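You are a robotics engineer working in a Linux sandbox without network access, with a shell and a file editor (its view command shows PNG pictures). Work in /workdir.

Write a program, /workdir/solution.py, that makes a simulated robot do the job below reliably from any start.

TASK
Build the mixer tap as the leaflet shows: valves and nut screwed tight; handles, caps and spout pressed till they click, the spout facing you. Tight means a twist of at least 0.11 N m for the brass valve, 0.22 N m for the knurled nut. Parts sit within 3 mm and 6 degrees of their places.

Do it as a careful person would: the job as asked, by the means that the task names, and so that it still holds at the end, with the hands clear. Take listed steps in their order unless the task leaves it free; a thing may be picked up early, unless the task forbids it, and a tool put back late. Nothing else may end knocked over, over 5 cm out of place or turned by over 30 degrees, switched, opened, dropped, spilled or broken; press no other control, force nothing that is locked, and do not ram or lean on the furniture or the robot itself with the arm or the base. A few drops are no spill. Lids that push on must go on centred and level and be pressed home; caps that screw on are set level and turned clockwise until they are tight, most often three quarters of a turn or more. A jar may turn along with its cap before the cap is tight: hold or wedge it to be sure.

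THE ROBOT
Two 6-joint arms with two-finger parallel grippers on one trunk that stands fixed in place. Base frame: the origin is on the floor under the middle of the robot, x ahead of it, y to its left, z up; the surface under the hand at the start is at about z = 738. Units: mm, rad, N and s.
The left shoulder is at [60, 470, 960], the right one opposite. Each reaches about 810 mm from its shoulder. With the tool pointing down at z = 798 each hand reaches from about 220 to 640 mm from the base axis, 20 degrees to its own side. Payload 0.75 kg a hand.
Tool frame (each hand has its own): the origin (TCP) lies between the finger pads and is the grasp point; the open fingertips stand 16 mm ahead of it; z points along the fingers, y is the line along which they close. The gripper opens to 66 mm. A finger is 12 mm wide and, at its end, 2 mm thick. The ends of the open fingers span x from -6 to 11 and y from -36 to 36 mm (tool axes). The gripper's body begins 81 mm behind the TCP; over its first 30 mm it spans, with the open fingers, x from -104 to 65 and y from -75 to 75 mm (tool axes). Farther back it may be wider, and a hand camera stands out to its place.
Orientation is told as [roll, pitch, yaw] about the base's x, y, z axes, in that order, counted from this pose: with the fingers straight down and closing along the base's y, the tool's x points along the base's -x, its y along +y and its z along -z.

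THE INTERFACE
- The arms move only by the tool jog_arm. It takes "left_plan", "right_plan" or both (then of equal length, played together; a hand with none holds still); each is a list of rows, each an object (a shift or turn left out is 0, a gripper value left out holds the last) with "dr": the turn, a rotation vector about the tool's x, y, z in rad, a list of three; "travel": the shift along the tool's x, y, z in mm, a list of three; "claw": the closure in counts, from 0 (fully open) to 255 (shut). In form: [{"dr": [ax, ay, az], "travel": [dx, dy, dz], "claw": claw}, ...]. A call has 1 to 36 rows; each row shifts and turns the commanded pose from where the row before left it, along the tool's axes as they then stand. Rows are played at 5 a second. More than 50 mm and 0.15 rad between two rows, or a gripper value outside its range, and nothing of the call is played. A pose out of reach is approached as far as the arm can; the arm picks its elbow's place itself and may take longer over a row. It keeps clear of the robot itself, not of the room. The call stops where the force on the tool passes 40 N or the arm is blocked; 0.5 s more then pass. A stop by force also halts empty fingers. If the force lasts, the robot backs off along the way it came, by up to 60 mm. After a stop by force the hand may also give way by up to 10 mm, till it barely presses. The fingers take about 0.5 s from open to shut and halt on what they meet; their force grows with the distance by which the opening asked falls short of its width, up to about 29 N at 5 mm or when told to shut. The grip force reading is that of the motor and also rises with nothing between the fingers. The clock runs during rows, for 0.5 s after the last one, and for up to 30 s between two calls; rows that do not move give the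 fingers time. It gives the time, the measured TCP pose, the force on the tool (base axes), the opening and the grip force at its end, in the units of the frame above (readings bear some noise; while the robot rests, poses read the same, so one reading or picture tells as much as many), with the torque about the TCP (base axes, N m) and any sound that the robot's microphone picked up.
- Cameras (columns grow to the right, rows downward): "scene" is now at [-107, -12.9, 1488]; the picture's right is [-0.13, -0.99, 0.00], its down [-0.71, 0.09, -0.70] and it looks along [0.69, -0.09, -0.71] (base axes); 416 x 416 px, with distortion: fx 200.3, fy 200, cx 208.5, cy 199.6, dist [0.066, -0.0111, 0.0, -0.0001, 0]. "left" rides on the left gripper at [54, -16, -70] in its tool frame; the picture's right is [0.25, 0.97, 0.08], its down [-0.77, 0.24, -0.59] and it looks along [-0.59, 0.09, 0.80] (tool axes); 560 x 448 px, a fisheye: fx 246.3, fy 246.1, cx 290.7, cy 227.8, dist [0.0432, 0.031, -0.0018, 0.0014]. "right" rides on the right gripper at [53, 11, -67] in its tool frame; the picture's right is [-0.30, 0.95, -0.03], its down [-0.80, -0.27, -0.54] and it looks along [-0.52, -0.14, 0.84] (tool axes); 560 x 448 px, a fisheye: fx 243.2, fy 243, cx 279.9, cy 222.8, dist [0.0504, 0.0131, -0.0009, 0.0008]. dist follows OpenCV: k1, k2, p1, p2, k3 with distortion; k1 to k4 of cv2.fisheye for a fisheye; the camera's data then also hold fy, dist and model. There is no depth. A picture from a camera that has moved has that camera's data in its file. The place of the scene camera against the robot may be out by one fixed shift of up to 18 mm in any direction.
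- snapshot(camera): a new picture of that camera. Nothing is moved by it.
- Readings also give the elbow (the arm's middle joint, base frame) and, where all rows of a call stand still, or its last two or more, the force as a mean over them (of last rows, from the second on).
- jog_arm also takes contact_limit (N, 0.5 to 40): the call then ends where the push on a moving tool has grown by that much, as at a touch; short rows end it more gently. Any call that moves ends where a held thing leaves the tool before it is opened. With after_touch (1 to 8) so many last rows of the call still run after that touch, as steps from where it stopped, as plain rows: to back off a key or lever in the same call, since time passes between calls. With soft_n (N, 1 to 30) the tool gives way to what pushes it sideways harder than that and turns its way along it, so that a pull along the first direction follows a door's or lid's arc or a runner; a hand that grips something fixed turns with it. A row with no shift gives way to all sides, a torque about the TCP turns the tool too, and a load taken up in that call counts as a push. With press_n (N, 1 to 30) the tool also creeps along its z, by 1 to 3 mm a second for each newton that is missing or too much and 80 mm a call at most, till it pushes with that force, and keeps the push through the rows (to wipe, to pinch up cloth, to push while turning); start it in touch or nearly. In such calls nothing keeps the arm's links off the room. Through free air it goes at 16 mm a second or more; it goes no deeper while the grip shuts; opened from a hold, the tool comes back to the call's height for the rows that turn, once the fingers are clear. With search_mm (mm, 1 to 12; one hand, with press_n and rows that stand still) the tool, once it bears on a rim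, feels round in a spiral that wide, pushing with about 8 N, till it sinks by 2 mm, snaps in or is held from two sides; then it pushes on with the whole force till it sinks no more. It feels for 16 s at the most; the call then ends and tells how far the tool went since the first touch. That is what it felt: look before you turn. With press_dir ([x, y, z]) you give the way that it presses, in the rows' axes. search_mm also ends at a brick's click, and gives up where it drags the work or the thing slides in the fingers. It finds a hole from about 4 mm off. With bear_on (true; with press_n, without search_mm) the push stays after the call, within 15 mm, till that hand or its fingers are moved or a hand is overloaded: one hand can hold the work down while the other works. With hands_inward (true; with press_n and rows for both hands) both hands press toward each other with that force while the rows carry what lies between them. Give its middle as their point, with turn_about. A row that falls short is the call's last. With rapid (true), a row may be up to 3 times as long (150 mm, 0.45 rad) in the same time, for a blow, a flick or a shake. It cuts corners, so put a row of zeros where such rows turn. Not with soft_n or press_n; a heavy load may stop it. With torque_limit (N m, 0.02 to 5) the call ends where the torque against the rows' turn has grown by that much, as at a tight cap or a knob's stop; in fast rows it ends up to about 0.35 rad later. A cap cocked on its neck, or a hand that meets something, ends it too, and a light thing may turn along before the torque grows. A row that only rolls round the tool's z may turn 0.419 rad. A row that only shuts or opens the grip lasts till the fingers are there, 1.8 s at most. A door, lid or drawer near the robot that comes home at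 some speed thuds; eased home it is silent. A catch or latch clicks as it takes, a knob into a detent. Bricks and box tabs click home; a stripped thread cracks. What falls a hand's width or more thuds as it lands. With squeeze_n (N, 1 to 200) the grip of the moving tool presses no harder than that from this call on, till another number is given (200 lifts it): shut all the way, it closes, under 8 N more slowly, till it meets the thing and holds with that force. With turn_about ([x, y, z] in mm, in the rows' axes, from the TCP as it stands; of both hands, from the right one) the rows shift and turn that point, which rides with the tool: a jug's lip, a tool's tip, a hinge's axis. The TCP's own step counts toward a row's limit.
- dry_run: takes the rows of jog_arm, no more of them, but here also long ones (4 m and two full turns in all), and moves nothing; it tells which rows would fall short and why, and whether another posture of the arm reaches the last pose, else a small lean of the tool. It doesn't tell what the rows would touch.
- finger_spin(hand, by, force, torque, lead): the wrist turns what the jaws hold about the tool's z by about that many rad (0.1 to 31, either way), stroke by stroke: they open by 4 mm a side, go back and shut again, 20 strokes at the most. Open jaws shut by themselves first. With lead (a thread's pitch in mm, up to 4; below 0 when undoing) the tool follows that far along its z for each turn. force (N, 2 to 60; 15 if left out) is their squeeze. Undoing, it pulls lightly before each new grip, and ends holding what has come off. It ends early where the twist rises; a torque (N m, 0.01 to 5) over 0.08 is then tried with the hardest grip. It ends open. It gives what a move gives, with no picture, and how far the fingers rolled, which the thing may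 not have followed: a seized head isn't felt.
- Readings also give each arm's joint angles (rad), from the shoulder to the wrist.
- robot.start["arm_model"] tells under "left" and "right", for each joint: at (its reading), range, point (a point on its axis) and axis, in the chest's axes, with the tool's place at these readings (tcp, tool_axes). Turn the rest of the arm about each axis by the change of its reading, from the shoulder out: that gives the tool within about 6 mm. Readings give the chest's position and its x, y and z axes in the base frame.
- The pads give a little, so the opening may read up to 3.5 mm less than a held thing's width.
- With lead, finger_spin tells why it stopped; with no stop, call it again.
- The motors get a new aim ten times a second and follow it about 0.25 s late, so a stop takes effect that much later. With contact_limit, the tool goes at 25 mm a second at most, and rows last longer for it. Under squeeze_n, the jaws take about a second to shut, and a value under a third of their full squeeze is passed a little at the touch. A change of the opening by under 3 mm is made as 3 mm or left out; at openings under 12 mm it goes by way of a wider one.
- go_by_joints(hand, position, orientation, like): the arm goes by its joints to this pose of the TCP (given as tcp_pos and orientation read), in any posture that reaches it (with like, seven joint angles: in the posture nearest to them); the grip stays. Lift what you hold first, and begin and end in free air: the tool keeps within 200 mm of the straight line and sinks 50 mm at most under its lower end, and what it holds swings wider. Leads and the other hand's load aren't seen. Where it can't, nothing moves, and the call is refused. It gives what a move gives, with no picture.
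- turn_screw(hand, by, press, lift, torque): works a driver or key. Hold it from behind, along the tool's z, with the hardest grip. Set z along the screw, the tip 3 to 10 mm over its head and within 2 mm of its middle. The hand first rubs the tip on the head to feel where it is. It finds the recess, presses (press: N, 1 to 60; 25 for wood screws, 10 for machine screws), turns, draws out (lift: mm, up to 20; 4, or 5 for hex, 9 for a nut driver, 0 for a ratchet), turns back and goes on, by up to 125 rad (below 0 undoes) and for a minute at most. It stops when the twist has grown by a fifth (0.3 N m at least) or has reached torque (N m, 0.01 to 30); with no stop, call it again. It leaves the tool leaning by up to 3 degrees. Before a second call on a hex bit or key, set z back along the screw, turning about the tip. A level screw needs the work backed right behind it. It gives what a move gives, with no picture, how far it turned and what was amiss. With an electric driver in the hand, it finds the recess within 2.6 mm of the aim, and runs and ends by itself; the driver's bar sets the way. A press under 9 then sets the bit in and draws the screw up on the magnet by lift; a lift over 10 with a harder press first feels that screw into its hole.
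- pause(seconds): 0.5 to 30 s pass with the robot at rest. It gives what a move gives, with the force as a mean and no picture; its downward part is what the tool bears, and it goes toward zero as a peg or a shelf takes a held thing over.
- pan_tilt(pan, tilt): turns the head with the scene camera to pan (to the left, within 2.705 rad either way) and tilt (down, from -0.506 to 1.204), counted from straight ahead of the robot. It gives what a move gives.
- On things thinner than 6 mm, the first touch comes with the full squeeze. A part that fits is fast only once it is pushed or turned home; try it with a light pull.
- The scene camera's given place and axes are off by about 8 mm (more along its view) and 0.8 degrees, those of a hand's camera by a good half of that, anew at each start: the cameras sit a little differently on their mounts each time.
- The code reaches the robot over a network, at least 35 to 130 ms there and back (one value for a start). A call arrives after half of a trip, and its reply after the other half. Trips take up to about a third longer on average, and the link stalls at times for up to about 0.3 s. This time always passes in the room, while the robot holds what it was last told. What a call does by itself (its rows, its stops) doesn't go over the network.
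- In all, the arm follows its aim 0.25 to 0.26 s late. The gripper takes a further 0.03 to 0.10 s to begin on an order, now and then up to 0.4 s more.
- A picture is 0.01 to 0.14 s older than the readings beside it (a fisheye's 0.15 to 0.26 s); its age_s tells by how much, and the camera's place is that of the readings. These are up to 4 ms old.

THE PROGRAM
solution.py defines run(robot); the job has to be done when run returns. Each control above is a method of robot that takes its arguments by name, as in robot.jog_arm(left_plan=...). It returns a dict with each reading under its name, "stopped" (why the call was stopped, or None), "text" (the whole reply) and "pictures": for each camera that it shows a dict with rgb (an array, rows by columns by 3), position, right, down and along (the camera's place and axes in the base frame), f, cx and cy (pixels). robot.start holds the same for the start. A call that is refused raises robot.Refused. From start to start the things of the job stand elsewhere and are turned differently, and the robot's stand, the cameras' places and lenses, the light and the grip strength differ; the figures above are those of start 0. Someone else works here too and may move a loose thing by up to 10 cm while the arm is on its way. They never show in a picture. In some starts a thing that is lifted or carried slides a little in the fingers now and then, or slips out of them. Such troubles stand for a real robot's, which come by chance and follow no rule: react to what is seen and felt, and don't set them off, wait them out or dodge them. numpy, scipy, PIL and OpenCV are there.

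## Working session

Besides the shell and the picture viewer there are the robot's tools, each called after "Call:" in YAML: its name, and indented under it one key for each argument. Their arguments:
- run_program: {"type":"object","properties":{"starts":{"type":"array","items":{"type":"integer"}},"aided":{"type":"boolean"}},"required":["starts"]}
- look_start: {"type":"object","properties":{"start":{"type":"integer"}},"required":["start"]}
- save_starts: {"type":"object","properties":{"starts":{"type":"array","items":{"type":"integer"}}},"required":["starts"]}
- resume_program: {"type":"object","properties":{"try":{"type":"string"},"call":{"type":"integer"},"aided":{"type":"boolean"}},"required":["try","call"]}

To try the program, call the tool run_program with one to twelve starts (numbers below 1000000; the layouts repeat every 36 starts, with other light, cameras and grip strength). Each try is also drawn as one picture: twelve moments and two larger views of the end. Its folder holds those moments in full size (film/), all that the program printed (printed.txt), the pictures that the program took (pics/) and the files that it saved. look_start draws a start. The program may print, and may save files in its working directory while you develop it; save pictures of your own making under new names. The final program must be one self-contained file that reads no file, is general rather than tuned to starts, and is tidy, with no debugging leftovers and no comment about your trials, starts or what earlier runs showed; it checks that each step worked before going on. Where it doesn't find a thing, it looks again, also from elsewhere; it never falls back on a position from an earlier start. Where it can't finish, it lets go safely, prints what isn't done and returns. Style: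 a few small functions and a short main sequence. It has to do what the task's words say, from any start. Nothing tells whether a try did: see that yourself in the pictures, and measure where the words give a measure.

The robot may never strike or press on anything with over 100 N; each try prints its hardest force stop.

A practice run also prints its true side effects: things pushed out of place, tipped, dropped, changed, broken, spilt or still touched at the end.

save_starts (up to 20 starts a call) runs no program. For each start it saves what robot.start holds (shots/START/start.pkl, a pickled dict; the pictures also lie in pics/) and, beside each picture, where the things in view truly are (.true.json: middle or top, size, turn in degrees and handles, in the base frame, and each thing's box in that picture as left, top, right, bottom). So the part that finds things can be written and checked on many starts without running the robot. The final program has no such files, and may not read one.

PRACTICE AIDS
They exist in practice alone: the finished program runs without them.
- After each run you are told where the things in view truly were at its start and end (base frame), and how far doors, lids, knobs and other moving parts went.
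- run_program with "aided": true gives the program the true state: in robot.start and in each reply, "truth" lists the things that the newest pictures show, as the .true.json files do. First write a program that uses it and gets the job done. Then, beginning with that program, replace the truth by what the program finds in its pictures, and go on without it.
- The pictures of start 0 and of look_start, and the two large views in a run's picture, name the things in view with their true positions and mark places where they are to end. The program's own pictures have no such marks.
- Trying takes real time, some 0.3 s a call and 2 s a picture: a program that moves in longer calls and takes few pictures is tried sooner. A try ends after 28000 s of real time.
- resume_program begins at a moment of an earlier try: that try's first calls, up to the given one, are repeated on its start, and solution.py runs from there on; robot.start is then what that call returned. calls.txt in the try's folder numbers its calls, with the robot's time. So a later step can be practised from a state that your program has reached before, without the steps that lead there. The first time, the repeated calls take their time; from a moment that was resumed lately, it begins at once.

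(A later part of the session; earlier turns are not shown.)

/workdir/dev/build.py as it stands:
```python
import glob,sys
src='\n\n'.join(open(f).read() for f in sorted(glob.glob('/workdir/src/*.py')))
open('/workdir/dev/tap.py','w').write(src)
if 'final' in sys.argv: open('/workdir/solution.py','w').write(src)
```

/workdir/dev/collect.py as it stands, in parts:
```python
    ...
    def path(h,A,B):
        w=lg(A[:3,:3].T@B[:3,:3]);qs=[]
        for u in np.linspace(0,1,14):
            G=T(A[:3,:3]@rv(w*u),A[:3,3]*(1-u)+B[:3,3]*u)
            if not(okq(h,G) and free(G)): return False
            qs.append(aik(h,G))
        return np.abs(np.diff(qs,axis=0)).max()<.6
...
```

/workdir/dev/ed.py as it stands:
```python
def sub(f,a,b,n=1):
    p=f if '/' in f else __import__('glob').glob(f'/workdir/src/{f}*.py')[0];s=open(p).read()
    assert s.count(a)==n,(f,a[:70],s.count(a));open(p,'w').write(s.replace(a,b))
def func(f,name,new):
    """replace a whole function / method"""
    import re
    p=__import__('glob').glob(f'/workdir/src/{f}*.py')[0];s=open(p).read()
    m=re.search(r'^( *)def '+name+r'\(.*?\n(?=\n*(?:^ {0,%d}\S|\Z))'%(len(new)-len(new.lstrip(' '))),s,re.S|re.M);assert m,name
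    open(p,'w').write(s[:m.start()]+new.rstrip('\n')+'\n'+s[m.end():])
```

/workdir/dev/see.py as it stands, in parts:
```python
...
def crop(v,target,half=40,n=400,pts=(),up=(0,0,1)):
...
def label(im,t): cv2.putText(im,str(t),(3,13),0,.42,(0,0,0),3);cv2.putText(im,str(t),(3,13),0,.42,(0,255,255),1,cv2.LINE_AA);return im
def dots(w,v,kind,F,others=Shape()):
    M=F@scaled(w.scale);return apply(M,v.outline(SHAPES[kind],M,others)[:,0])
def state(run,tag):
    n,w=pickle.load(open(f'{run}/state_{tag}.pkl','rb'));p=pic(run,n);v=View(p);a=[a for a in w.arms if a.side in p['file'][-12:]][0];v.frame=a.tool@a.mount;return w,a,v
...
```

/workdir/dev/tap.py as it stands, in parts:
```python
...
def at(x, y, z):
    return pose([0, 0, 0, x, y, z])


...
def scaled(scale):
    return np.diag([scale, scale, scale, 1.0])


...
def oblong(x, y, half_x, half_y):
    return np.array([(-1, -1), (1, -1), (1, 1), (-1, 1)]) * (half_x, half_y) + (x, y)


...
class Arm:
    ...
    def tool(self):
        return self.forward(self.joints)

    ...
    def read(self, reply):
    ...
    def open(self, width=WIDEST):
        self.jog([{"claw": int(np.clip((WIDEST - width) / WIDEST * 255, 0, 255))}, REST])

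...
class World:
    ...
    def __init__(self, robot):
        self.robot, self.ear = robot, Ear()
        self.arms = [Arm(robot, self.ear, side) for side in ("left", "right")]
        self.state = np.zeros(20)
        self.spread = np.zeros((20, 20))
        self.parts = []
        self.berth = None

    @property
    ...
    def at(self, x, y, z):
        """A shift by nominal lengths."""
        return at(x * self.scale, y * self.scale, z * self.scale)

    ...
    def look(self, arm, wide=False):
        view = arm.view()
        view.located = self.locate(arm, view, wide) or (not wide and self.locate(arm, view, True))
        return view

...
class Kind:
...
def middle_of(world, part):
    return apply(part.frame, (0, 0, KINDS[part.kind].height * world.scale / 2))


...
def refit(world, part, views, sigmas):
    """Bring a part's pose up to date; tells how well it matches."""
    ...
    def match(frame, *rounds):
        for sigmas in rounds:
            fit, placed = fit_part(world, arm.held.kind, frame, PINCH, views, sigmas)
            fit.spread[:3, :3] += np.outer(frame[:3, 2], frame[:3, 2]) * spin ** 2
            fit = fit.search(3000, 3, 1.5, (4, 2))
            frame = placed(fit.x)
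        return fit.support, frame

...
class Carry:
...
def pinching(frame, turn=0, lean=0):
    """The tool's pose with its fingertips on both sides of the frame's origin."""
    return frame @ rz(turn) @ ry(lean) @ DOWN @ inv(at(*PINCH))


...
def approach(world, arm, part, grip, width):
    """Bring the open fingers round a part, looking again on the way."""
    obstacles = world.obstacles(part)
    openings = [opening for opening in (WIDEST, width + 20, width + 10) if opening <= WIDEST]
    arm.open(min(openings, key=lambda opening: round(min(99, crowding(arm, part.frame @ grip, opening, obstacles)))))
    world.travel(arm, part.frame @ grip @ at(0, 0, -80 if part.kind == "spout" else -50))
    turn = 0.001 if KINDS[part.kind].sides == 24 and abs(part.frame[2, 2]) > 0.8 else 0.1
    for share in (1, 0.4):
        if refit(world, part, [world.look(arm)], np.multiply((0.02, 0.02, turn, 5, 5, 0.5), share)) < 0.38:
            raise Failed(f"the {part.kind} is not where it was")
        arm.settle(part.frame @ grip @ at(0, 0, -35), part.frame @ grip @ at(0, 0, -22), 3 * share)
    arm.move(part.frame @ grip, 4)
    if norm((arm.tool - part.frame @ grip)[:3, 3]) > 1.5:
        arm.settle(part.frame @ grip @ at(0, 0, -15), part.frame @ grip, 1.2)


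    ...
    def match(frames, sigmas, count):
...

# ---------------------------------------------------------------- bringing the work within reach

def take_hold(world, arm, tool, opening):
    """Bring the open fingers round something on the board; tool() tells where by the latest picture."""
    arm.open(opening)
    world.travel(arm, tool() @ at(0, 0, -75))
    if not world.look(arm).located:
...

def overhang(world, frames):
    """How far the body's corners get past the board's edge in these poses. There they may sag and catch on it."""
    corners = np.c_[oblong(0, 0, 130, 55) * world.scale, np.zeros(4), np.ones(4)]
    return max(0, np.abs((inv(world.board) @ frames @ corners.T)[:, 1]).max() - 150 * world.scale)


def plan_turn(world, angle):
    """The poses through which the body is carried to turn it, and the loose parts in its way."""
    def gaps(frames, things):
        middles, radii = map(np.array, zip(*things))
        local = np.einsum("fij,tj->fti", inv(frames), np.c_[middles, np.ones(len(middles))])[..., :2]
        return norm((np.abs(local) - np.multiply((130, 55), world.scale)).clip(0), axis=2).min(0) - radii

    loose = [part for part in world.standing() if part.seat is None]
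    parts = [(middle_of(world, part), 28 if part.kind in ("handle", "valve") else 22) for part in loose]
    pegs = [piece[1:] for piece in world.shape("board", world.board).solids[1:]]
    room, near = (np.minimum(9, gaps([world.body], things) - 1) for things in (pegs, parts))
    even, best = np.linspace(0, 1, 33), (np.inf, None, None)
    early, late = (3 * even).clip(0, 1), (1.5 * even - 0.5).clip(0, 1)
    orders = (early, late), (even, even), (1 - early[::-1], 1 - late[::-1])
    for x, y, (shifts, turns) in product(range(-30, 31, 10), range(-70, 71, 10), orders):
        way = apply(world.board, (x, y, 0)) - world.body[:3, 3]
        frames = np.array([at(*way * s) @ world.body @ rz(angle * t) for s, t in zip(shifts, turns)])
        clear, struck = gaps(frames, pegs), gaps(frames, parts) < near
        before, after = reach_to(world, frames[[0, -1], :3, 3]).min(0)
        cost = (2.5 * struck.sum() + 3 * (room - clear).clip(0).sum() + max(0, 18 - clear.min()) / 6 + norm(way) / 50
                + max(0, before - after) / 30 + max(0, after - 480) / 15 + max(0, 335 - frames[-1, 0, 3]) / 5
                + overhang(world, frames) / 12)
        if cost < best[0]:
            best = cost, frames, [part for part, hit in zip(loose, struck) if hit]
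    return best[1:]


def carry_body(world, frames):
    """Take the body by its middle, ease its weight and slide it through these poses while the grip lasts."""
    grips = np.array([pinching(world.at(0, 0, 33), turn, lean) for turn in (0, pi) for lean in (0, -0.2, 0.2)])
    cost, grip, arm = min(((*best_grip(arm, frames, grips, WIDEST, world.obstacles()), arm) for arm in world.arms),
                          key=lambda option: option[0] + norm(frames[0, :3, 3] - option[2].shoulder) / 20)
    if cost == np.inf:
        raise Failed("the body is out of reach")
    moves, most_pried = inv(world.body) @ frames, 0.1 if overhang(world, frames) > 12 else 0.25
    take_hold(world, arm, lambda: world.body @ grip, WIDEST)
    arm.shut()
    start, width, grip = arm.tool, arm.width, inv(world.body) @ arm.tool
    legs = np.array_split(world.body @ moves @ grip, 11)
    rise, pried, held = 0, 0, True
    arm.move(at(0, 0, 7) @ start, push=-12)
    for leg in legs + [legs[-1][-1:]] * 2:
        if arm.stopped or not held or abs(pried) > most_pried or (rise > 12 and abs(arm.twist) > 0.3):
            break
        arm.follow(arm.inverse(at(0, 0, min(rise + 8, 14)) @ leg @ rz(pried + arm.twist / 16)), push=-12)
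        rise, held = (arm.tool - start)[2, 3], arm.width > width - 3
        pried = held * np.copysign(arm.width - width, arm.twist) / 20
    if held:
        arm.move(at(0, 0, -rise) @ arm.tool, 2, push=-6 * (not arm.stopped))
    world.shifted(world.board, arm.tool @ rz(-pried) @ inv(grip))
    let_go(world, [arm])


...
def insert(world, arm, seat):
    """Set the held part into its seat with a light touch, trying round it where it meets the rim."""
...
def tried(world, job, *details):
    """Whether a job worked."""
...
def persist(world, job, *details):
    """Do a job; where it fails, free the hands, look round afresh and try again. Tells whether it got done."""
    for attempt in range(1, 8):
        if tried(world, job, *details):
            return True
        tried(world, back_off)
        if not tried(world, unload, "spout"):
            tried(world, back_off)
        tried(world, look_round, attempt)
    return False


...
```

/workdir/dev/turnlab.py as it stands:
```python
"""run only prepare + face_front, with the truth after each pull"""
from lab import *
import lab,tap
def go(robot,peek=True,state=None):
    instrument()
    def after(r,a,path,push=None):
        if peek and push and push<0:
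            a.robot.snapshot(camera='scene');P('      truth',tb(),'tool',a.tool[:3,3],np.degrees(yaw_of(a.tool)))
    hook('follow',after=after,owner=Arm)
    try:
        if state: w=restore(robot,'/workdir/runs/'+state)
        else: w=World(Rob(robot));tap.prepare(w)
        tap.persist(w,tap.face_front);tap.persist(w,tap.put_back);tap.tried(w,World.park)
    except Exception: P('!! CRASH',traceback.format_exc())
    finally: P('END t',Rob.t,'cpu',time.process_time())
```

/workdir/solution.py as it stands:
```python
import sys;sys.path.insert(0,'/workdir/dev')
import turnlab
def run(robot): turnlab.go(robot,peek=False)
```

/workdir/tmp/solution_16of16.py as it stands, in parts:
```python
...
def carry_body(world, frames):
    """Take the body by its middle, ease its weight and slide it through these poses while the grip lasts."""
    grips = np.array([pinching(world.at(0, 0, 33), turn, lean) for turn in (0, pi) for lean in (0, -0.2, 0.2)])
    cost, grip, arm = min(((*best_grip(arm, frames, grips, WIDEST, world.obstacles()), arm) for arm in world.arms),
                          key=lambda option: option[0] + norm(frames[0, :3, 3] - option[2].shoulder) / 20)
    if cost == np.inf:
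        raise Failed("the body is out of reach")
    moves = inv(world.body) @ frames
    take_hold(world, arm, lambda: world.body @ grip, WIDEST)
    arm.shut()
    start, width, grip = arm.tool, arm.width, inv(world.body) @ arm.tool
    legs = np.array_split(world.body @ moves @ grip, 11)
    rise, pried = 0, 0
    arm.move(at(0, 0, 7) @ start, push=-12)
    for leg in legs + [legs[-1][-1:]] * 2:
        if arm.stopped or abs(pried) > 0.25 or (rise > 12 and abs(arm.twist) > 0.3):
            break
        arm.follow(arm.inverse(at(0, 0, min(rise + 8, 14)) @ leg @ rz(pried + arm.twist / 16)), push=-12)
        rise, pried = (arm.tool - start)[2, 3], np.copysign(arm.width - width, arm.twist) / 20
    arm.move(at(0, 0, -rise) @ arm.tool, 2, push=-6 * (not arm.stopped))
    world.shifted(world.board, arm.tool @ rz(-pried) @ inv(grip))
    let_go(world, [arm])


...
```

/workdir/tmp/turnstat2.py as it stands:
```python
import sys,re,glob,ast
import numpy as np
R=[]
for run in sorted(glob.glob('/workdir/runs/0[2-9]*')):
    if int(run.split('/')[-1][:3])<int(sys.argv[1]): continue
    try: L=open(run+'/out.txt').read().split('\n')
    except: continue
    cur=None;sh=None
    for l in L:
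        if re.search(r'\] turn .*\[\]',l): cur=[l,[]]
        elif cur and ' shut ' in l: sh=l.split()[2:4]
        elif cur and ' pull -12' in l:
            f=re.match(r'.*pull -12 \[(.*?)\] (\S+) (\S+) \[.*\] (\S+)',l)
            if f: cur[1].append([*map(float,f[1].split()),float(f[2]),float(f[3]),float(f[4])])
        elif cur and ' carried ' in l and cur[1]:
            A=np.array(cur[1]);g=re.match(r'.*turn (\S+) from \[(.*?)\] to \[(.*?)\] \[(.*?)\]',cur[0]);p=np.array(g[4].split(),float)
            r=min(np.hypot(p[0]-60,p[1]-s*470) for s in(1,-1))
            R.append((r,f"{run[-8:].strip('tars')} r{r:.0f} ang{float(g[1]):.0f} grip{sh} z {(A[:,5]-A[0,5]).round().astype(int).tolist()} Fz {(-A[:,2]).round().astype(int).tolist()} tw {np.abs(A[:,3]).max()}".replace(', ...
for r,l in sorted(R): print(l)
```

```bash
cd /workdir && cp dev/tap.py solution.py; sed -n '/== body/,$p' runs/054_start154/out.txt | grep -vE "survey|locate" | cut -c1-200 | head -50; python tmp/turnstat2.py 54; grep -H '!!' runs/054_*/out.txt | grep -v start154 | cut -c1-200
```

```text
[74] == body t 113.6
[74] slide by [-37.4 -42.4] to [ 406.2 -144.5]
[86]    shut 24.6 32.9 [ 0.1 -1.   3.7]
[87]    shut 30.6 33.1 [-4.  -2.1  4. ]
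[100] slid [ 405.5 -216.5] -172.86 [ 408.9 -140.9] -86.92 [([407.0, -214.0], -173.0, 0), ([411.0, -138.0], -87.0, 0)]
[100] turn 82.04 from [75.3 -7.5] to [20. 10.] [ 420.  -160.3] ['valve', 'valve']
[100] relay to [ 113.8 -191.3   11. ] y-52 t90.0 cpu 33.46
[100] pick right cost 0.65 leans 10 10 valve [ -67.6 -178.8   10.8] y-10 t90.0 T[ -72.7 -205.6    0. ] y350 t90
[104]    refit 0.47 valve [ -68.1 -180.    10.9] y-11 t90.7 T[ -72.7 -205.6    0. ] y350 t90
[106]    refit 0.44 valve [ -68.5 -179.9   11. ] y-11 t90.9 T[ -72.7 -205.6    0. ] y350 t90
[110]    shut 22.2 32.7 [-7.9 -8.6  1.3]
[111]    got -1.49 [ 0.   0.4 -1.3  0.3 -0.2  0.1]
[113]    hold 0.51 [20.2 -0.6  8.4] valve [ 118.3 -190.    44.5] y-51 t88.3 T[  93.2 -206.6   35.3] y308 t89
[117]    lower -2.59 of 3 [-2.9 -4.4  9.5] valve [ 118.7 -190.2    8. ] y-51 t89.5 T[  94.3 -206.7   -1.1] y308 t90
[120] turn 82.96 from [76.8 -5.7] to [20. 10.] [ 421.3 -157.9] ['valve']
[120] relay to [-118.    78.1   11. ] y174 t90.0 cpu 17.8
[120] pick right cost 3.74 leans 10 10 valve [-153.6  -82.7   10.8] y24 t90.0 T[-146.6 -104.9    0. ] y22 t90
[123]    refit 0.41 valve [-158.8  -80.9   10.9] y23 t90.5 T[-146.6 -104.9    0. ] y22 t90
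[125]    refit 0.35 valve [-158.6  -80.6   10.9] y22 t90.6 T[-146.6 -104.9    0. ] y22 t90
[125] !! Trouble: the valve is not where it was.
[187] found 13 spo54 cap91 cap81 rin66 bus62 rin60 nut57 val54t90 han49 cov49 han49 cov49 val47t90 cpu 15
[187] == body t 394.0
[187] turn 81.98 from [72.2 -7.9] to [20. 10.] [ 420.9 -159.1] ['valve']
[187] relay to [-118.6   85.1   11. ] y173 t90.0 cpu 17.32
[187] pick right cost 3.61 leans 10 10 valve [-157.6  -74.5   10.8] y22 t90.0 T[-146.6 -104.9    0. ] y22 t90
[191]    refit 0.37 valve [-158.8  -80.7   10.8] y23 t90.4 T[-146.6 -104.9    0. ] y22 t90
[191] !! Trouble: the valve is not where it was.
[253] found 13 spo56 cap91 cap88 rin68 rin66 bus66 nut59 cov58 val53t90 val51t90 han49 cov49 han46 cpu 14
[253] == body t 540.3
[253] turn 81.87 from [72.5 -6.6] to [20. 10.] [ 420.9 -159.2] ['valve']
[253] relay to [-117.1   84.9   11. ] y172 t90.0 cpu 14.7
[253] pick right cost 3.77 leans 10 10 valve [-157.3  -75.1   10.8] y23 t90.0 T[-146.6 -104.9    0. ] y22 t90
[257]    refit 0.4 valve [-159.   -80.7   10.9] y23 t90.3 T[-146.6 -104.9    0. ] y22 t90
[260]    refit 0.33 valve [-158.8  -80.3   10.9] y22 t90.4 T[-146.6 -104.9    0. ] y22 t90
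[260] !! Trouble: the valve is not where it was.
[322] found 13 spo54 cap91 cap87 rin67 bus61 rin59 nut58 val52t90 val50t90 han49 han49 cov49 cov48 cpu 16
[322] == body t 689.0
[322] turn 81.91 from [71.8 -8.1] to [20. 10.] [ 420.8 -159.1] ['valve']
[322] relay to [-118.7   85.6   11. ] y173 t90.0 cpu 16.15
[322] pick right cost 3.56 leans 10 10 valve [-157.8  -73.7   10.8] y22 t90.0 T[-146.6 -104.9    0. ] y22 t90
[326]    refit 0.39 valve [-159.   -80.6   10.9] y23 t90.4 T[-146.6 -104.9    0. ] y22 t90
[328]    refit 0.34 valve [-158.9  -80.2   10.9] y22 t90.5 T[-146.6 -104.9    0. ] y22 t90
[328] !! Trouble: the valve is not where it was.
[390] found 13 spo54 cap92 cap89 rin68 rin66 bus64 nut61 val53t90 cov53 val53t90 han51 cov49 han46 cpu 16
[390] == body t 842.5
[390] turn 82.06 from [72.6 -8.3] to [20. 10.] [ 421.1 -159.6] ['valve']
[390] relay to [-119.2   84.5   11. ] y173 t90.0 cpu 18.57
[390] pick right cost 3.59 leans 10 10 valve [-157.8  -75.8   10.8] y22 t90.0 T[-146.6 -104.9    0. ] y22 t90
[394]    refit 0.39 valve [-158.7  -80.6   10.8] y22 t90.3 T[-146.6 -104.9    0. ] y22 t90
[396]    refit 0.34 valve [-158.7  -80.2   10.8] y22 t90.3 T[-146.6 -104.9    0. ] y22 t90
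114 r433 ang25 grip['50.4' '32.6'] z [0 2 2 3 3 3 3 3 3 3 3 3 3 3] Fz [25 23 24 23 25 24 25 25 26 24 26 26 26 25] tw 0.08
117 r450 ang22 grip['50.0' '32.1'] z [0 0 0 1 1 1 1 1 2 2 2 1 1 1] Fz [25 25 24 25 25 25 25 24 25 25 24 25 26 25] tw 0.07
117 r452 ang138 grip['50.0' '33.1'] z [0 3 8 13 12 14 13 15 11 12 11 10 10 10] Fz [25 21 22 21 20 20 20 21 20 23 22 24 24 23] tw 0.08
114 r460 ang138 grip['50.4' '32.8'] z [0 4 10 11 10 12 11 13 14 11 11 11 11 11] Fz [25 21 20 21 21 20 20 21 20 20 23 23 25 24] tw 0.1
104 r475 ang31 grip['53.1' '33.0'] z [0 0 0 0 0 0 0 0 0 1] Fz [28 28 29 28 28 28 28 21 14 18] tw 1.25
104 r476 ang32 grip['53.1' '32.5'] z [0 0 -1 -1 -1 -1 0] Fz [26 27 28 28 22 15 14] tw 1.32
104 r476 ang32 grip['53.1' '32.8'] z [0 1 1 1 1 1 2] Fz [29 19 16 15 17 14 13] tw 1.49
226 r478 ang82 grip['50.4' '33.0'] z [0 3 7 11 10 9 9 9 9 9 9 8 8 8] Fz [25 20 21 21 20 25 25 25 25 25 25 24 26 25] tw 0.06
104 r478 ang33 grip['53.1' '33.2'] z [0 0 -1 -1 0 0 1] Fz [28 26 26 30 29 15 18] tw 1.35
104 r479 ang16 grip['53.1' '32.9'] z [0 0 0 1 2 3 3 5 5 4 5 5 7 7] Fz [27 26 25 25 27 27 26 26 27 30 28 27 30 28] tw 0.34
168 r479 ang80 grip['49.8' '29.3'] z [0 3 10 10 10 10 11 11 12 9 9 11 11 11] Fz [25 20 20 20 20 22 22 22 20 19 21 21 22 23] tw 0.06
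104 r479 ang36 grip['53.1' '33.3'] z [0 1 2 3 3] Fz [26 28 27 16 14] tw 1.55
104 r481 ang138 grip['53.1' '33.1'] z [0 0 1 1 2 4 6 6 8 8 8 8 8 8] Fz [28 24 25 24 26 25 26 26 26 27 26 27 26 27] tw 0.1
```

```bash
cd /workdir && export OMP_NUM_THREADS=1 OPENBLAS_NUM_THREADS=1 && cat > tmp/sup.py <<'E'
import sys;sys.path.insert(0,'/workdir/dev')
from det import *
import re,collections
S=collections.defaultdict(list);low=[]
for run in sorted(glob.glob('/workdir/runs/0[345]*')):
    if int(run.split('/')[-1][:3])<38: continue
    try: L=open(run+'/out.txt').read().split('\n')
    except: continue
    k=0
    for l in L:
        if '] pick ' in l: k=2
        elif ' shut ' in l or '!!' in l: k=0
        m=re.match(r'\[(\d+)\] +refit (\S+) (\w+)',l)
        if m and k:
            k-=1;S[m[3]].append(float(m[2]))
            if float(m[2])<.425: low.append((float(m[2]),run,int(m[1]),m[3],2-k))
for k,v in S.items(): print(k,len(v),np.percentile(v,[5,25,50]),sorted(v)[:8])
ims=[];seen=collections.Counter()
for s,run,n,k,i in sorted(low):
    seen[run,k]+=1
    if seen[run,k]>2: continue
    try: w,a,v=state(run,n)
    except Exception as e: continue
    p=min([p for p in w.parts if p.kind==k],key=lambda p:norm(middle_of(w,p)-a.tool[:3,3]))
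    ims.append(label(crop(v,middle_of(w,p),45,260,[dots(w,v,k,p.frame)]),f'{s} {run[-12:]} {n} {k} look{i}'))
print(len(ims));ims=ims[:30]
while len(ims)%6: ims.append(0*ims[0])
cv2.imwrite('/workdir/tmp/m.png',np.vstack([np.hstack(ims[i:i+6]) for i in range(0,len(ims),6)]))
E
python tmp/sup.py
```

```text
handle 113 [0.51 0.55 0.58] [0.08, 0.47, 0.48, 0.48, 0.51, 0.51, 0.51, 0.52]
ring 98 [0.65 0.68 0.7 ] [0.61, 0.63, 0.63, 0.64, 0.65, 0.65, 0.65, 0.65]
valve 175 [0.39 0.45 0.48] [0.33, 0.34, 0.34, 0.35, 0.36, 0.37, 0.38, 0.38]
cover 132 [0.53 0.56 0.61] [0.48, 0.5, 0.51, 0.51, 0.52, 0.52, 0.52, 0.53]
bush 68 [0.44 0.59 0.62] [0.1, 0.34, 0.43, 0.43, 0.47, 0.51, 0.51, 0.51]
nut 64 [0.51 0.55 0.59] [0.43, 0.47, 0.51, 0.51, 0.51, 0.51, 0.51, 0.52]
cap 96 [0.67 0.75 0.77] [0.61, 0.65, 0.66, 0.66, 0.67, 0.67, 0.68, 0.68]
spout 80 [0.49 0.54 0.57] [0.31, 0.44, 0.46, 0.48, 0.49, 0.49, 0.5, 0.5]
15
```

View /workdir/tmp/m.png

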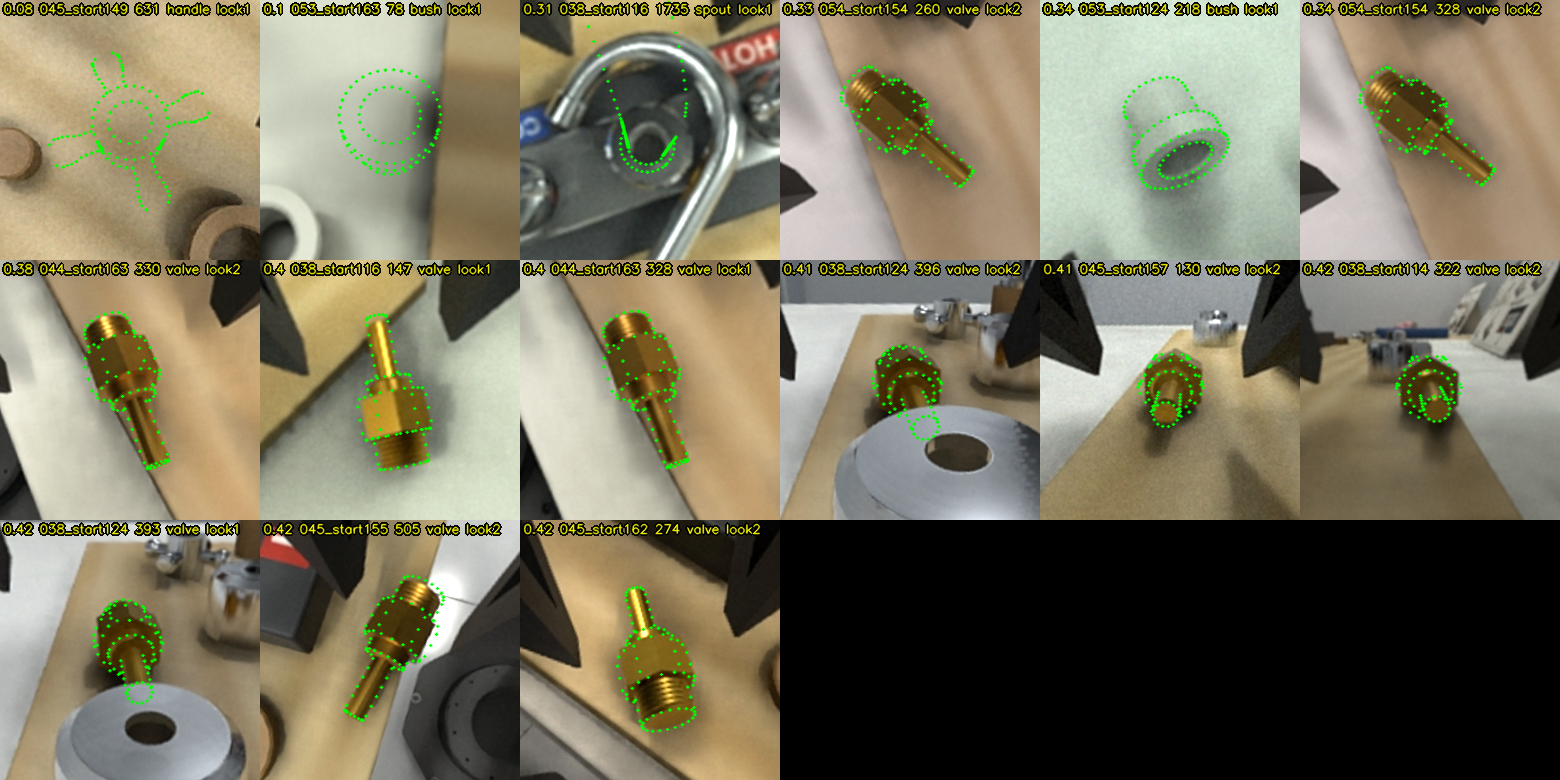

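```bash
cd /workdir && grep -E "\] (turn|carried)" runs/054_start104/out.txt | cut -c1-170; python - <<'E'
import sys;sys.path.insert(0,'dev')
from ed import *
func('h_','overhang','''def overhangs(world, frames):
    """How far each corner of the body gets past the board's edge, where it may sag and catch."""
    corners = inv(world.board) @ frames @ scaled(world.scale) @ CORNERS.T
    return (np.abs(corners[:, 1]).max(0) - 150 * world.scale).clip(0)
''')
sub('h_','''bringing the work within reach

''','''bringing the work within reach

CORNERS = np.c_[oblong(0, 0, 130, 55), np.zeros(4), np.ones(4)]


''')
sub('h_','+ overhang(world, frames) / 12)','+ overhangs(world, frames).max() / 12)')
sub('h_','''    moves, most_pried = inv(world.body) @ frames, 0.1 if overhang(world, frames) > 12 else 0.25
''','''    moves = inv(world.body) @ frames
''')
sub('h_','''    """Take the body by its middle, ease its weight and slide it through these poses while the grip lasts."""
    grips = np.array([pinching(world.at(0, 0, 33), turn, lean) for turn in (0, pi) for lean in (0, -0.2, 0.2)])
''','''    """Take the body by its middle, ease its weight and slide it through these poses while the grip lasts.

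    Where one end overhangs, the grip is a little toward that end, so that it rises first.
    """
    over = overhangs(world, frames)
    aside, most_pried = (CORNERS[over.argmax(), 0] / 16, 0.1) if over.max() > 5 else (0, 0.25)
    grips = np.array([pinching(world.at(aside, 0, 33), turn, lean) for turn in (0, pi) for lean in (0, -0.2, 0.2)])
''')
sub('g1','''    """Bring the open fingers round a part, looking again on the way."""
''','''    """Bring the open fingers round a part, looking again on the way.

    A dull or pale part matches poorly, so less will do once it has been searched for and found anew.
    """
''')
sub('g1','''        if refit(world, part, [world.look(arm)], np.multiply((0.02, 0.02, turn, 5, 5, 0.5), share)) < 0.38:
''','''        support = refit(world, part, [world.look(arm)], np.multiply((0.02, 0.02, turn, 5, 5, 0.5), share))
        if support < 0.38 - 0.07 * min(world.retries, 2):
''')
sub('e_','''        self.berth = None
''','''        self.berth, self.retries = None, 0
''')
sub('i_','''    for attempt in range(1, 8):
        if tried(world, job, *details):
''','''    for attempt in range(1, 8):
        world.retries = attempt - 1
        if tried(world, job, *details):
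''')
E
python dev/build.py && cat > solution.py <<'E'
import sys;sys.path.insert(0,'/workdir/dev')
import turnlab
def run(robot): turnlab.go(robot,peek=False)
E
```

```text
[100] turn 137.51 from [24.2 59.7] to [20. 60.] [ 492.1 -260.7] ['cover']
[120] turn 137.51 from [25.9 58.6] to [20. 60.] [ 492.6 -260. ] []
[147] carried [ 490.  -264.2] -126.43 [ 430.5 -241.4] -88.57 [([491.0, -256.0], -126.0, 0), ([433.0, -236.0], -88.0, 0)]
[147] turn 36.1 from [24.3 59. ] to [20. 60.] [ 491.  -259.9] []
[166] carried [ 491.7 -266.7] -123.02 [ 430.1 -244.3] -88.66 [([494.0, -260.0], -122.0, 0), ([433.0, -236.0], -88.0, 0)]
[166] turn 32.6 from [23.8 61.1] to [20. 60.] [ 490.5 -262.9] []
[186] carried [ 492.7 -267.6] -121.81 [ 429.8 -248. ] -88.49 [([495.0, -260.0], -121.0, 0), ([433.0, -236.0], -88.0, 0)]
[186] turn 31.55 from [21.2 62.4] to [20. 60.] [ 490.3 -266.4] []
[206] carried [ 493.  -267.9] -121.83 [ 430.2 -249.6] -88.45 [([494.0, -261.0], -121.0, 0), ([433.0, -236.0], -88.0, 0)]
[206] turn 31.62 from [20.  62.2] to [20. 60.] [ 490.8 -267.9] []
[226] carried [ 491.  -268.7] -120.75 [ 430.  -250.9] -88.36 [([493.0, -261.0], -120.0, 0), ([433.0, -236.0], -88.0, 0)]
[226] turn 30.63 from [19.6 60.5] to [20. 60.] [ 490.6 -269.2] []
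[249] carried [ 491.  -270.4] -106.36 [ 431.1 -243.9] -88.64 [([492.0, -264.0], -106.0, 0), ([433.0, -236.0], -88.0, 0)]
[249] turn 15.96 from [27.9 59.3] to [20. 60.] [ 491.5 -262.5] []
[276] carried [ 488.6 -263.1] -90.79 [ 431.1 -242.6] -88.79 [([490.0, -257.0], -90.0, 0), ([433.0, -236.0], -88.0, 0)]
```

Call:
run_program:
  starts: [154,104,145,178,179,197,124,147]
  aided: true

```text
start 154: the simulator could not run this start; take another

start 104: the simulator could not run this start; take another

start 145: the simulator could not run this start; take another

start 178: the simulator could not run this start; take another

start 179: the simulator could not run this start; take another

start 197: the simulator could not run this start; take another

start 124: the simulator could not run this start; take another

start 147: the simulator could not run this start; take another
```

```bash
cd /workdir; cat solution.py; free -m; df -h . /tmp; ps aux --sort=-%mem | head -8; export OMP_NUM_THREADS=1 OPENBLAS_NUM_THREADS=1; python -c "import sys;sys.path.insert(0,'dev');import turnlab; print('ok')"; ls runs | tail -12; du -sh runs
```

```text
import sys;sys.path.insert(0,'/workdir/dev')
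import turnlab
def run(robot): turnlab.go(robot,peek=False)
               total        used        free      shared  buff/cache   available
Mem:            3984         389        3328          13         529        3595
Swap:              0           0           0
Filesystem      Size  Used Avail Use% Mounted on
/dev/vda        252G   11G   71G  14% /
/dev/vda        252G   11G   71G  14% /
USER       PID %CPU %MEM    VSZ   RSS TTY      STAT START   TIME COMMAND
root         1  0.4  0.3  67760 14584 ?        S<Ll Jan04   6:53 /process_api --firecracker-init --addr 0.0.0.0:2024 --max-ws-buffer-size 32768 --block-local-connections --log-vsock-port 5002 --control-vsock-port 5001 --listen-vsock-port 2024 --tcp-readiness-only --auth-required
agent    23723  0.0  0.1   7112  4204 ?        R    20:21   0:00 ps aux --sort=-%mem
agent      450  0.0  0.0   6240  3684 ?        Ss   Jan04   0:01 bash /dev/fd/3
agent    23716  0.0  0.0   6240  3444 ?        S    20:21   0:00 bash /dev/fd/3
agent    23724  0.0  0.0   7696  3288 ?        S    20:21   0:00 head -8
agent    23717  0.0  0.0   5980  2892 ?        S    20:21   0:00 bash /dev/fd/3
ok
054_start117
054_start154
054_start168
054_start226
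055_start104
055_start124
055_start145
055_start147
055_start154
055_start178
055_start179
055_start197
8.6G	runs
```

```bash
cd /workdir; cat src/h_body*; cat dev/turnlab.py; wc -l src/*
```

```text
# ---------------------------------------------------------------- bringing the work within reach

CORNERS = np.c_[oblong(0, 0, 130, 55), np.zeros(4), np.ones(4)]


def take_hold(world, arm, tool, opening):
    """Bring the open fingers round something on the board; tool() tells where by the latest picture."""
    arm.open(opening)
    world.travel(arm, tool() @ at(0, 0, -75))
    if not world.look(arm).located:
        raise Failed("the board is not where it was")
    arm.settle(tool() @ at(0, 0, -45), tool() @ at(0, 0, -28), 2)
    arm.move(tool(), 5)


def let_go(world, arms):
    for arm in arms:
        arm.relax()
    for arm in arms:
        arm.open(arm.width + 14)
        arm.move(arm.tool @ at(0, 0, -75))
        arm.anchor()
        arm.open()
        arm.busy = False
    if not any([world.look(arm, wide=True).located for arm in arms]):
        raise Failed("the board is not where it was")


def best_grip(arm, frames, grips, width, obstacles):
    """The cost and the best of these grips on something that is to go through the frames."""
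    tools = np.array([frame @ grips for frame in frames])
    costs, best = strain(arm, tools).max(0), (np.inf, None)
    for i in np.argsort(costs):
        if costs[i] < best[0] - 0.2 and np.abs(np.diff(arm.inverse(tools[:, i]), axis=0)).max() < 2:
            cost = (costs[i] + crowding(arm, tools[0, i], width, obstacles)
                    + max(crowding(arm, tool, width, Shape()) for tool in tools[::-4, i]))
            best = (cost, grips[i]) if cost < best[0] else best
    return best


def set_aside(world, part, body, keep_out):
    uncover(world, [part])
    seats = [body @ seat for kind, _, x in STEPS if kind == part.kind for seat in seats_of(world, kind, x)]
    put_down(world, best_relay(world, part, seats, keep_out))


def swing_spout(world, spout):
    """Swing the spout a quarter turn in its holder, with the fingers as a fork over its arch."""
    arm, foot, yaw = world.arms[1], at(*spout.frame[:3, 3]), yaw_of(inv(world.board) @ spout.frame)
    angles = np.linspace(0, pi / 2 * (yaw < pi / 4) - yaw, 20)
    turns = np.array([inv(spout.frame) @ foot @ rz(angle) @ inv(foot) @ spout.frame for angle in angles])
    grips = np.array([pinching(world.at(0, -48, 175), turn) for turn in (-pi / 2, pi / 2)])
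    cost, grip = best_grip(arm, spout.frame @ turns, grips, WIDEST, world.obstacles(spout))
    if cost < np.inf:
        take_hold(world, arm, lambda: spout.frame @ grip, WIDEST)
        arm.open(26)
        arm.follow(arm.inverse(spout.frame @ turns @ grip), push=0)
        spout.frame = spout.frame @ turns[-1]
        let_go(world, [arm])
        if refit(world, spout, [world.look(arm)], (0.02, 0.02, 0.15, 3, 3, 0.5)) < 0.35:
            raise Failed("the spout did not swing")


def uncover(world, parts):
    """Swing the spout away if one of these parts lies under it."""
    for spout, part in product(world.standing(*parts), set(parts) & set(world.standing())):
        if spout.kind == "spout" and spout.seat is None and spout.frame[2, 2] > 0.9:
            outlet = apply(spout.frame @ scaled(world.scale), (0, -96, 105))
            if norm((middle_of(world, part) - outlet)[:2]) < (60 if part.kind == "cap" else 75):
                swing_spout(world, spout)
                return


def slide_board(world, goal):
    """Slide the board over the table, each hand holding one of its pegs."""
    frames = [between(world.board, goal, u) for u in np.linspace(0, 1, 21)]
    for part in world.standing():
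        points = world.shape(part.kind, part.frame).edges[:, 0]
        on_table = points[:, 2].min() < goal[2, 3] - 4
        if on_table and min(world.shape("board", frame).distance(points).min() for frame in frames) < 15:
            set_aside(world, part, world.body, Shape())
    for arm in world.arms:
        options = []
        for x, y, width in ((270, -95, 38), (190, 0, 45)):
            grips = np.array([pinching(world.at(-arm.sign * x, y, 9), i * pi / 12, lean)
                              for i in range(24) for lean in np.radians(np.arange(-40, 41, 10))])
            options.append((*best_grip(arm, frames, grips, width, world.obstacles()), width))
        cost, grip, width = min(options, key=lambda option: option[0])
        if cost == np.inf:
            raise Failed("no peg of the board is free")
        take_hold(world, arm, lambda: world.board @ grip, width)
        arm.busy = True
    for arm in world.arms:
        arm.shut()
    holds = [inv(world.board) @ arm.tool for arm in world.arms]
    frames = [between(world.board, goal, u) for u in np.linspace(0, 1, 21)]
    reply = world.robot.jog_arm(**{f"{arm.side}_plan": arm.rows_along(arm.inverse(frames @ hold), 0)
                                   for arm, hold in zip(world.arms, holds)})
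    for arm in world.arms:
        arm.read(reply)
    (a, b), (c, d) = [hold[:3, 3] for hold in holds], [arm.tool[:3, 3] for arm in world.arms]
    yaw = np.arctan2(*(d - c)[1::-1]) - np.arctan2(*(b - a)[1::-1])
    board = at(*(c + d) / 2) @ rz(yaw) @ at(*(a + b) / -2)
    world.shifted(board, board @ inv(world.board) @ world.body)
    let_go(world, world.arms)


def reach_to(world, points):
    """How far each point is from each shoulder, seen from above."""
    return np.array([norm((points - arm.shoulder)[..., :2], axis=-1) for arm in world.arms])


def for_turning(reach):
    return max(0, reach[:, 1].min() - 425) / 18


def for_building(reach):
    return max(0, reach.min(0).max() - 540) / 8 + (reach[:, 1] - 610).clip(0).sum() / 35


def for_spout(reach):
    return max(0, reach[1, 1] - 500) / 20


def bring_near(world, stretch):
    """Slide the board to lessen the stretch: a cost of each arm's reach to the body's three seats."""
    def flaw(board):
        reach = reach_to(world, apply(board @ inv(world.board) @ world.body, [(-80, 0, 0), (0, 0, 0), (80, 0, 0)]))
        front = apply(board @ scaled(world.scale), [(-390, -150, 0), (390, -150, 0)])[:, 0].min()
        return stretch(reach) + max(0, 225 - front) / 3 + norm((board - world.board)[:2, 3]) / 100

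    best = min((world.berth @ at(x, y, 0) for x in range(-160, 201, 10) for y in range(-100, 1, 10)), key=flaw)
    if flaw(world.board) > flaw(best) + 1.5:
        slide_board(world, best)


def overhangs(world, frames):
    """How far each corner of the body gets past the board's edge, where it may sag and catch."""
    corners = inv(world.board) @ frames @ scaled(world.scale) @ CORNERS.T
    return (np.abs(corners[:, 1]).max(0) - 150 * world.scale).clip(0)


def plan_turn(world, angle):
    """The poses through which the body is carried to turn it, and the loose parts in its way."""
    def gaps(frames, things):
        middles, radii = map(np.array, zip(*things))
        local = np.einsum("fij,tj->fti", inv(frames), np.c_[middles, np.ones(len(middles))])[..., :2]
        return norm((np.abs(local) - np.multiply((130, 55), world.scale)).clip(0), axis=2).min(0) - radii

    loose = [part for part in world.standing() if part.seat is None]
    parts = [(middle_of(world, part), 28 if part.kind in ("handle", "valve") else 22) for part in loose]
    pegs = [piece[1:] for piece in world.shape("board", world.board).solids[1:]]
    room, near = (np.minimum(9, gaps([world.body], things) - 1) for things in (pegs, parts))
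    even, best = np.linspace(0, 1, 33), (np.inf, None, None)
    early, late = (3 * even).clip(0, 1), (1.5 * even - 0.5).clip(0, 1)
    orders = (early, late), (even, even), (1 - early[::-1], 1 - late[::-1])
    for x, y, (shifts, turns) in product(range(-30, 31, 10), range(-70, 71, 10), orders):
        way = apply(world.board, (x, y, 0)) - world.body[:3, 3]
        frames = np.array([at(*way * s) @ world.body @ rz(angle * t) for s, t in zip(shifts, turns)])
        clear, struck = gaps(frames, pegs), gaps(frames, parts) < near
        before, after = reach_to(world, frames[[0, -1], :3, 3]).min(0)
        cost = (2.5 * struck.sum() + 3 * (room - clear).clip(0).sum() + max(0, 18 - clear.min()) / 6 + norm(way) / 50
                + max(0, before - after) / 30 + max(0, after - 480) / 15 + max(0, 335 - frames[-1, 0, 3]) / 5
                + overhangs(world, frames).max() / 12)
        if cost < best[0]:
            best = cost, frames, [part for part, hit in zip(loose, struck) if hit]
    return best[1:]


def carry_body(world, frames):
    """Take the body by its middle, ease its weight and slide it through these poses while the grip lasts.

    Where one end overhangs, the grip is a little toward that end, so that it rises first.
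    """
    over = overhangs(world, frames)
    aside, most_pried = (CORNERS[over.argmax(), 0] / 16, 0.1) if over.max() > 5 else (0, 0.25)
    grips = np.array([pinching(world.at(aside, 0, 33), turn, lean) for turn in (0, pi) for lean in (0, -0.2, 0.2)])
    cost, grip, arm = min(((*best_grip(arm, frames, grips, WIDEST, world.obstacles()), arm) for arm in world.arms),
                          key=lambda option: option[0] + norm(frames[0, :3, 3] - option[2].shoulder) / 20)
    if cost == np.inf:
        raise Failed("the body is out of reach")
    moves = inv(world.body) @ frames
    take_hold(world, arm, lambda: world.body @ grip, WIDEST)
    arm.shut()
    start, width, grip = arm.tool, arm.width, inv(world.body) @ arm.tool
    legs = np.array_split(world.body @ moves @ grip, 11)
    rise, pried, held = 0, 0, True
    arm.move(at(0, 0, 7) @ start, push=-12)
    for leg in legs + [legs[-1][-1:]] * 2:
        if arm.stopped or not held or abs(pried) > most_pried or (rise > 12 and abs(arm.twist) > 0.3):
            break
        arm.follow(arm.inverse(at(0, 0, min(rise + 8, 14)) @ leg @ rz(pried + arm.twist / 16)), push=-12)
        rise, held = (arm.tool - start)[2, 3], arm.width > width - 3
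        pried = held * np.copysign(arm.width - width, arm.twist) / 20
    if held:
        arm.move(at(0, 0, -rise) @ arm.tool, 2, push=-6 * (not arm.stopped))
    world.shifted(world.board, arm.tool @ rz(-pried) @ inv(grip))
    let_go(world, [arm])


def face_front(world):
    """Turn the body till its labels face the robot, and bring it to where both hands can work on it."""
    for _ in range(10):
        angle = wrap(-pi / 2 - yaw_of(world.body) + yaw_of(world.board) - yaw_of(world.berth))
        bring_near(world, for_turning if abs(angle) > 0.14 else for_building)
        if abs(angle) <= 0.14:
            return
        frames, in_way = plan_turn(world, np.clip(angle, -2.4, 2.4))
        if in_way:
            set_aside(world, in_way[0], frames[-1], join(world.shape("body", frame) for frame in frames[::2]))
        else:
            carry_body(world, frames)
    raise Failed("the body does not come round")


def put_back(world):
    """Slide the board back to where it lay."""
    for _ in range(3):
        if norm((world.board - world.berth)[:2, 3]) < 20:
            return
        slide_board(world, world.berth)
    raise Failed("the board does not go back")
"""run only prepare + face_front, with the truth after each pull"""
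from lab import *
import lab,tap
def go(robot,peek=True,state=None):
    instrument()
    def after(r,a,path,push=None):
        if peek and push and push<0:
            a.robot.snapshot(camera='scene');P('      truth',tb(),'tool',a.tool[:3,3],np.degrees(yaw_of(a.tool)))
    hook('follow',after=after,owner=Arm)
    try:
        if state: w=restore(robot,'/workdir/runs/'+state)
        else: w=World(Rob(robot));tap.prepare(w)
        tap.persist(w,tap.face_front);tap.persist(w,tap.put_back);tap.tried(w,World.park)
    except Exception: P('!! CRASH',traceback.format_exc())
    finally: P('END t',Rob.t,'cpu',time.process_time())
   75 src/a_geometry.py
  183 src/b_shapes.py
  172 src/c_pictures.py
  269 src/d_arm.py
  206 src/e_world.py
  169 src/f_finding.py
  222 src/g1_handling.py
  196 src/g2_search.py
  222 src/h_body.py
  312 src/i_assembly.py
 2026 total
```

```bash
cd /workdir; ls -la runs/055_start154 runs/055_start104; du -sh runs/* | sort -h | tail -3
```

```text
runs/055_start104:
total 19356
drwxr-xr-x   4 agent agent     4096 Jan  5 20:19 .
drwxr-xr-x 182 agent agent     4096 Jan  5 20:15 ..
drwxr-xr-x   2 agent agent     4096 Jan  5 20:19 .link
-rw-r--r--   1 agent agent      279 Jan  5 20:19 out.txt
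drwxr-xr-x   2 agent agent     4096 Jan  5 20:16 pics
-rw-r--r--   1 agent agent        0 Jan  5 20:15 printed.txt
-rw-r--r--   1 agent agent      105 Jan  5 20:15 solution.py
-rw-r--r--   1 agent agent     8841 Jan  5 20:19 state_74.pkl
-rw-r--r--   1 agent agent 19781828 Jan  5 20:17 state_survey74.pkl

runs/055_start154:
total 19356
drwxr-xr-x   4 agent agent     4096 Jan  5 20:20 .
drwxr-xr-x 182 agent agent     4096 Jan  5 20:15 ..
drwxr-xr-x   2 agent agent     4096 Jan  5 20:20 .link
-rw-r--r--   1 agent agent      284 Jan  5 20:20 out.txt
drwxr-xr-x   2 agent agent     4096 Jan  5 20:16 pics
-rw-r--r--   1 agent agent        0 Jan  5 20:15 printed.txt
-rw-r--r--   1 agent agent      105 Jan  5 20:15 solution.py
-rw-r--r--   1 agent agent     8841 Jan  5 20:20 state_74.pkl
-rw-r--r--   1 agent agent 19781777 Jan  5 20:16 state_survey74.pkl
223M	runs/054_start154
267M	runs/038_start124
337M	runs/038_start116
```

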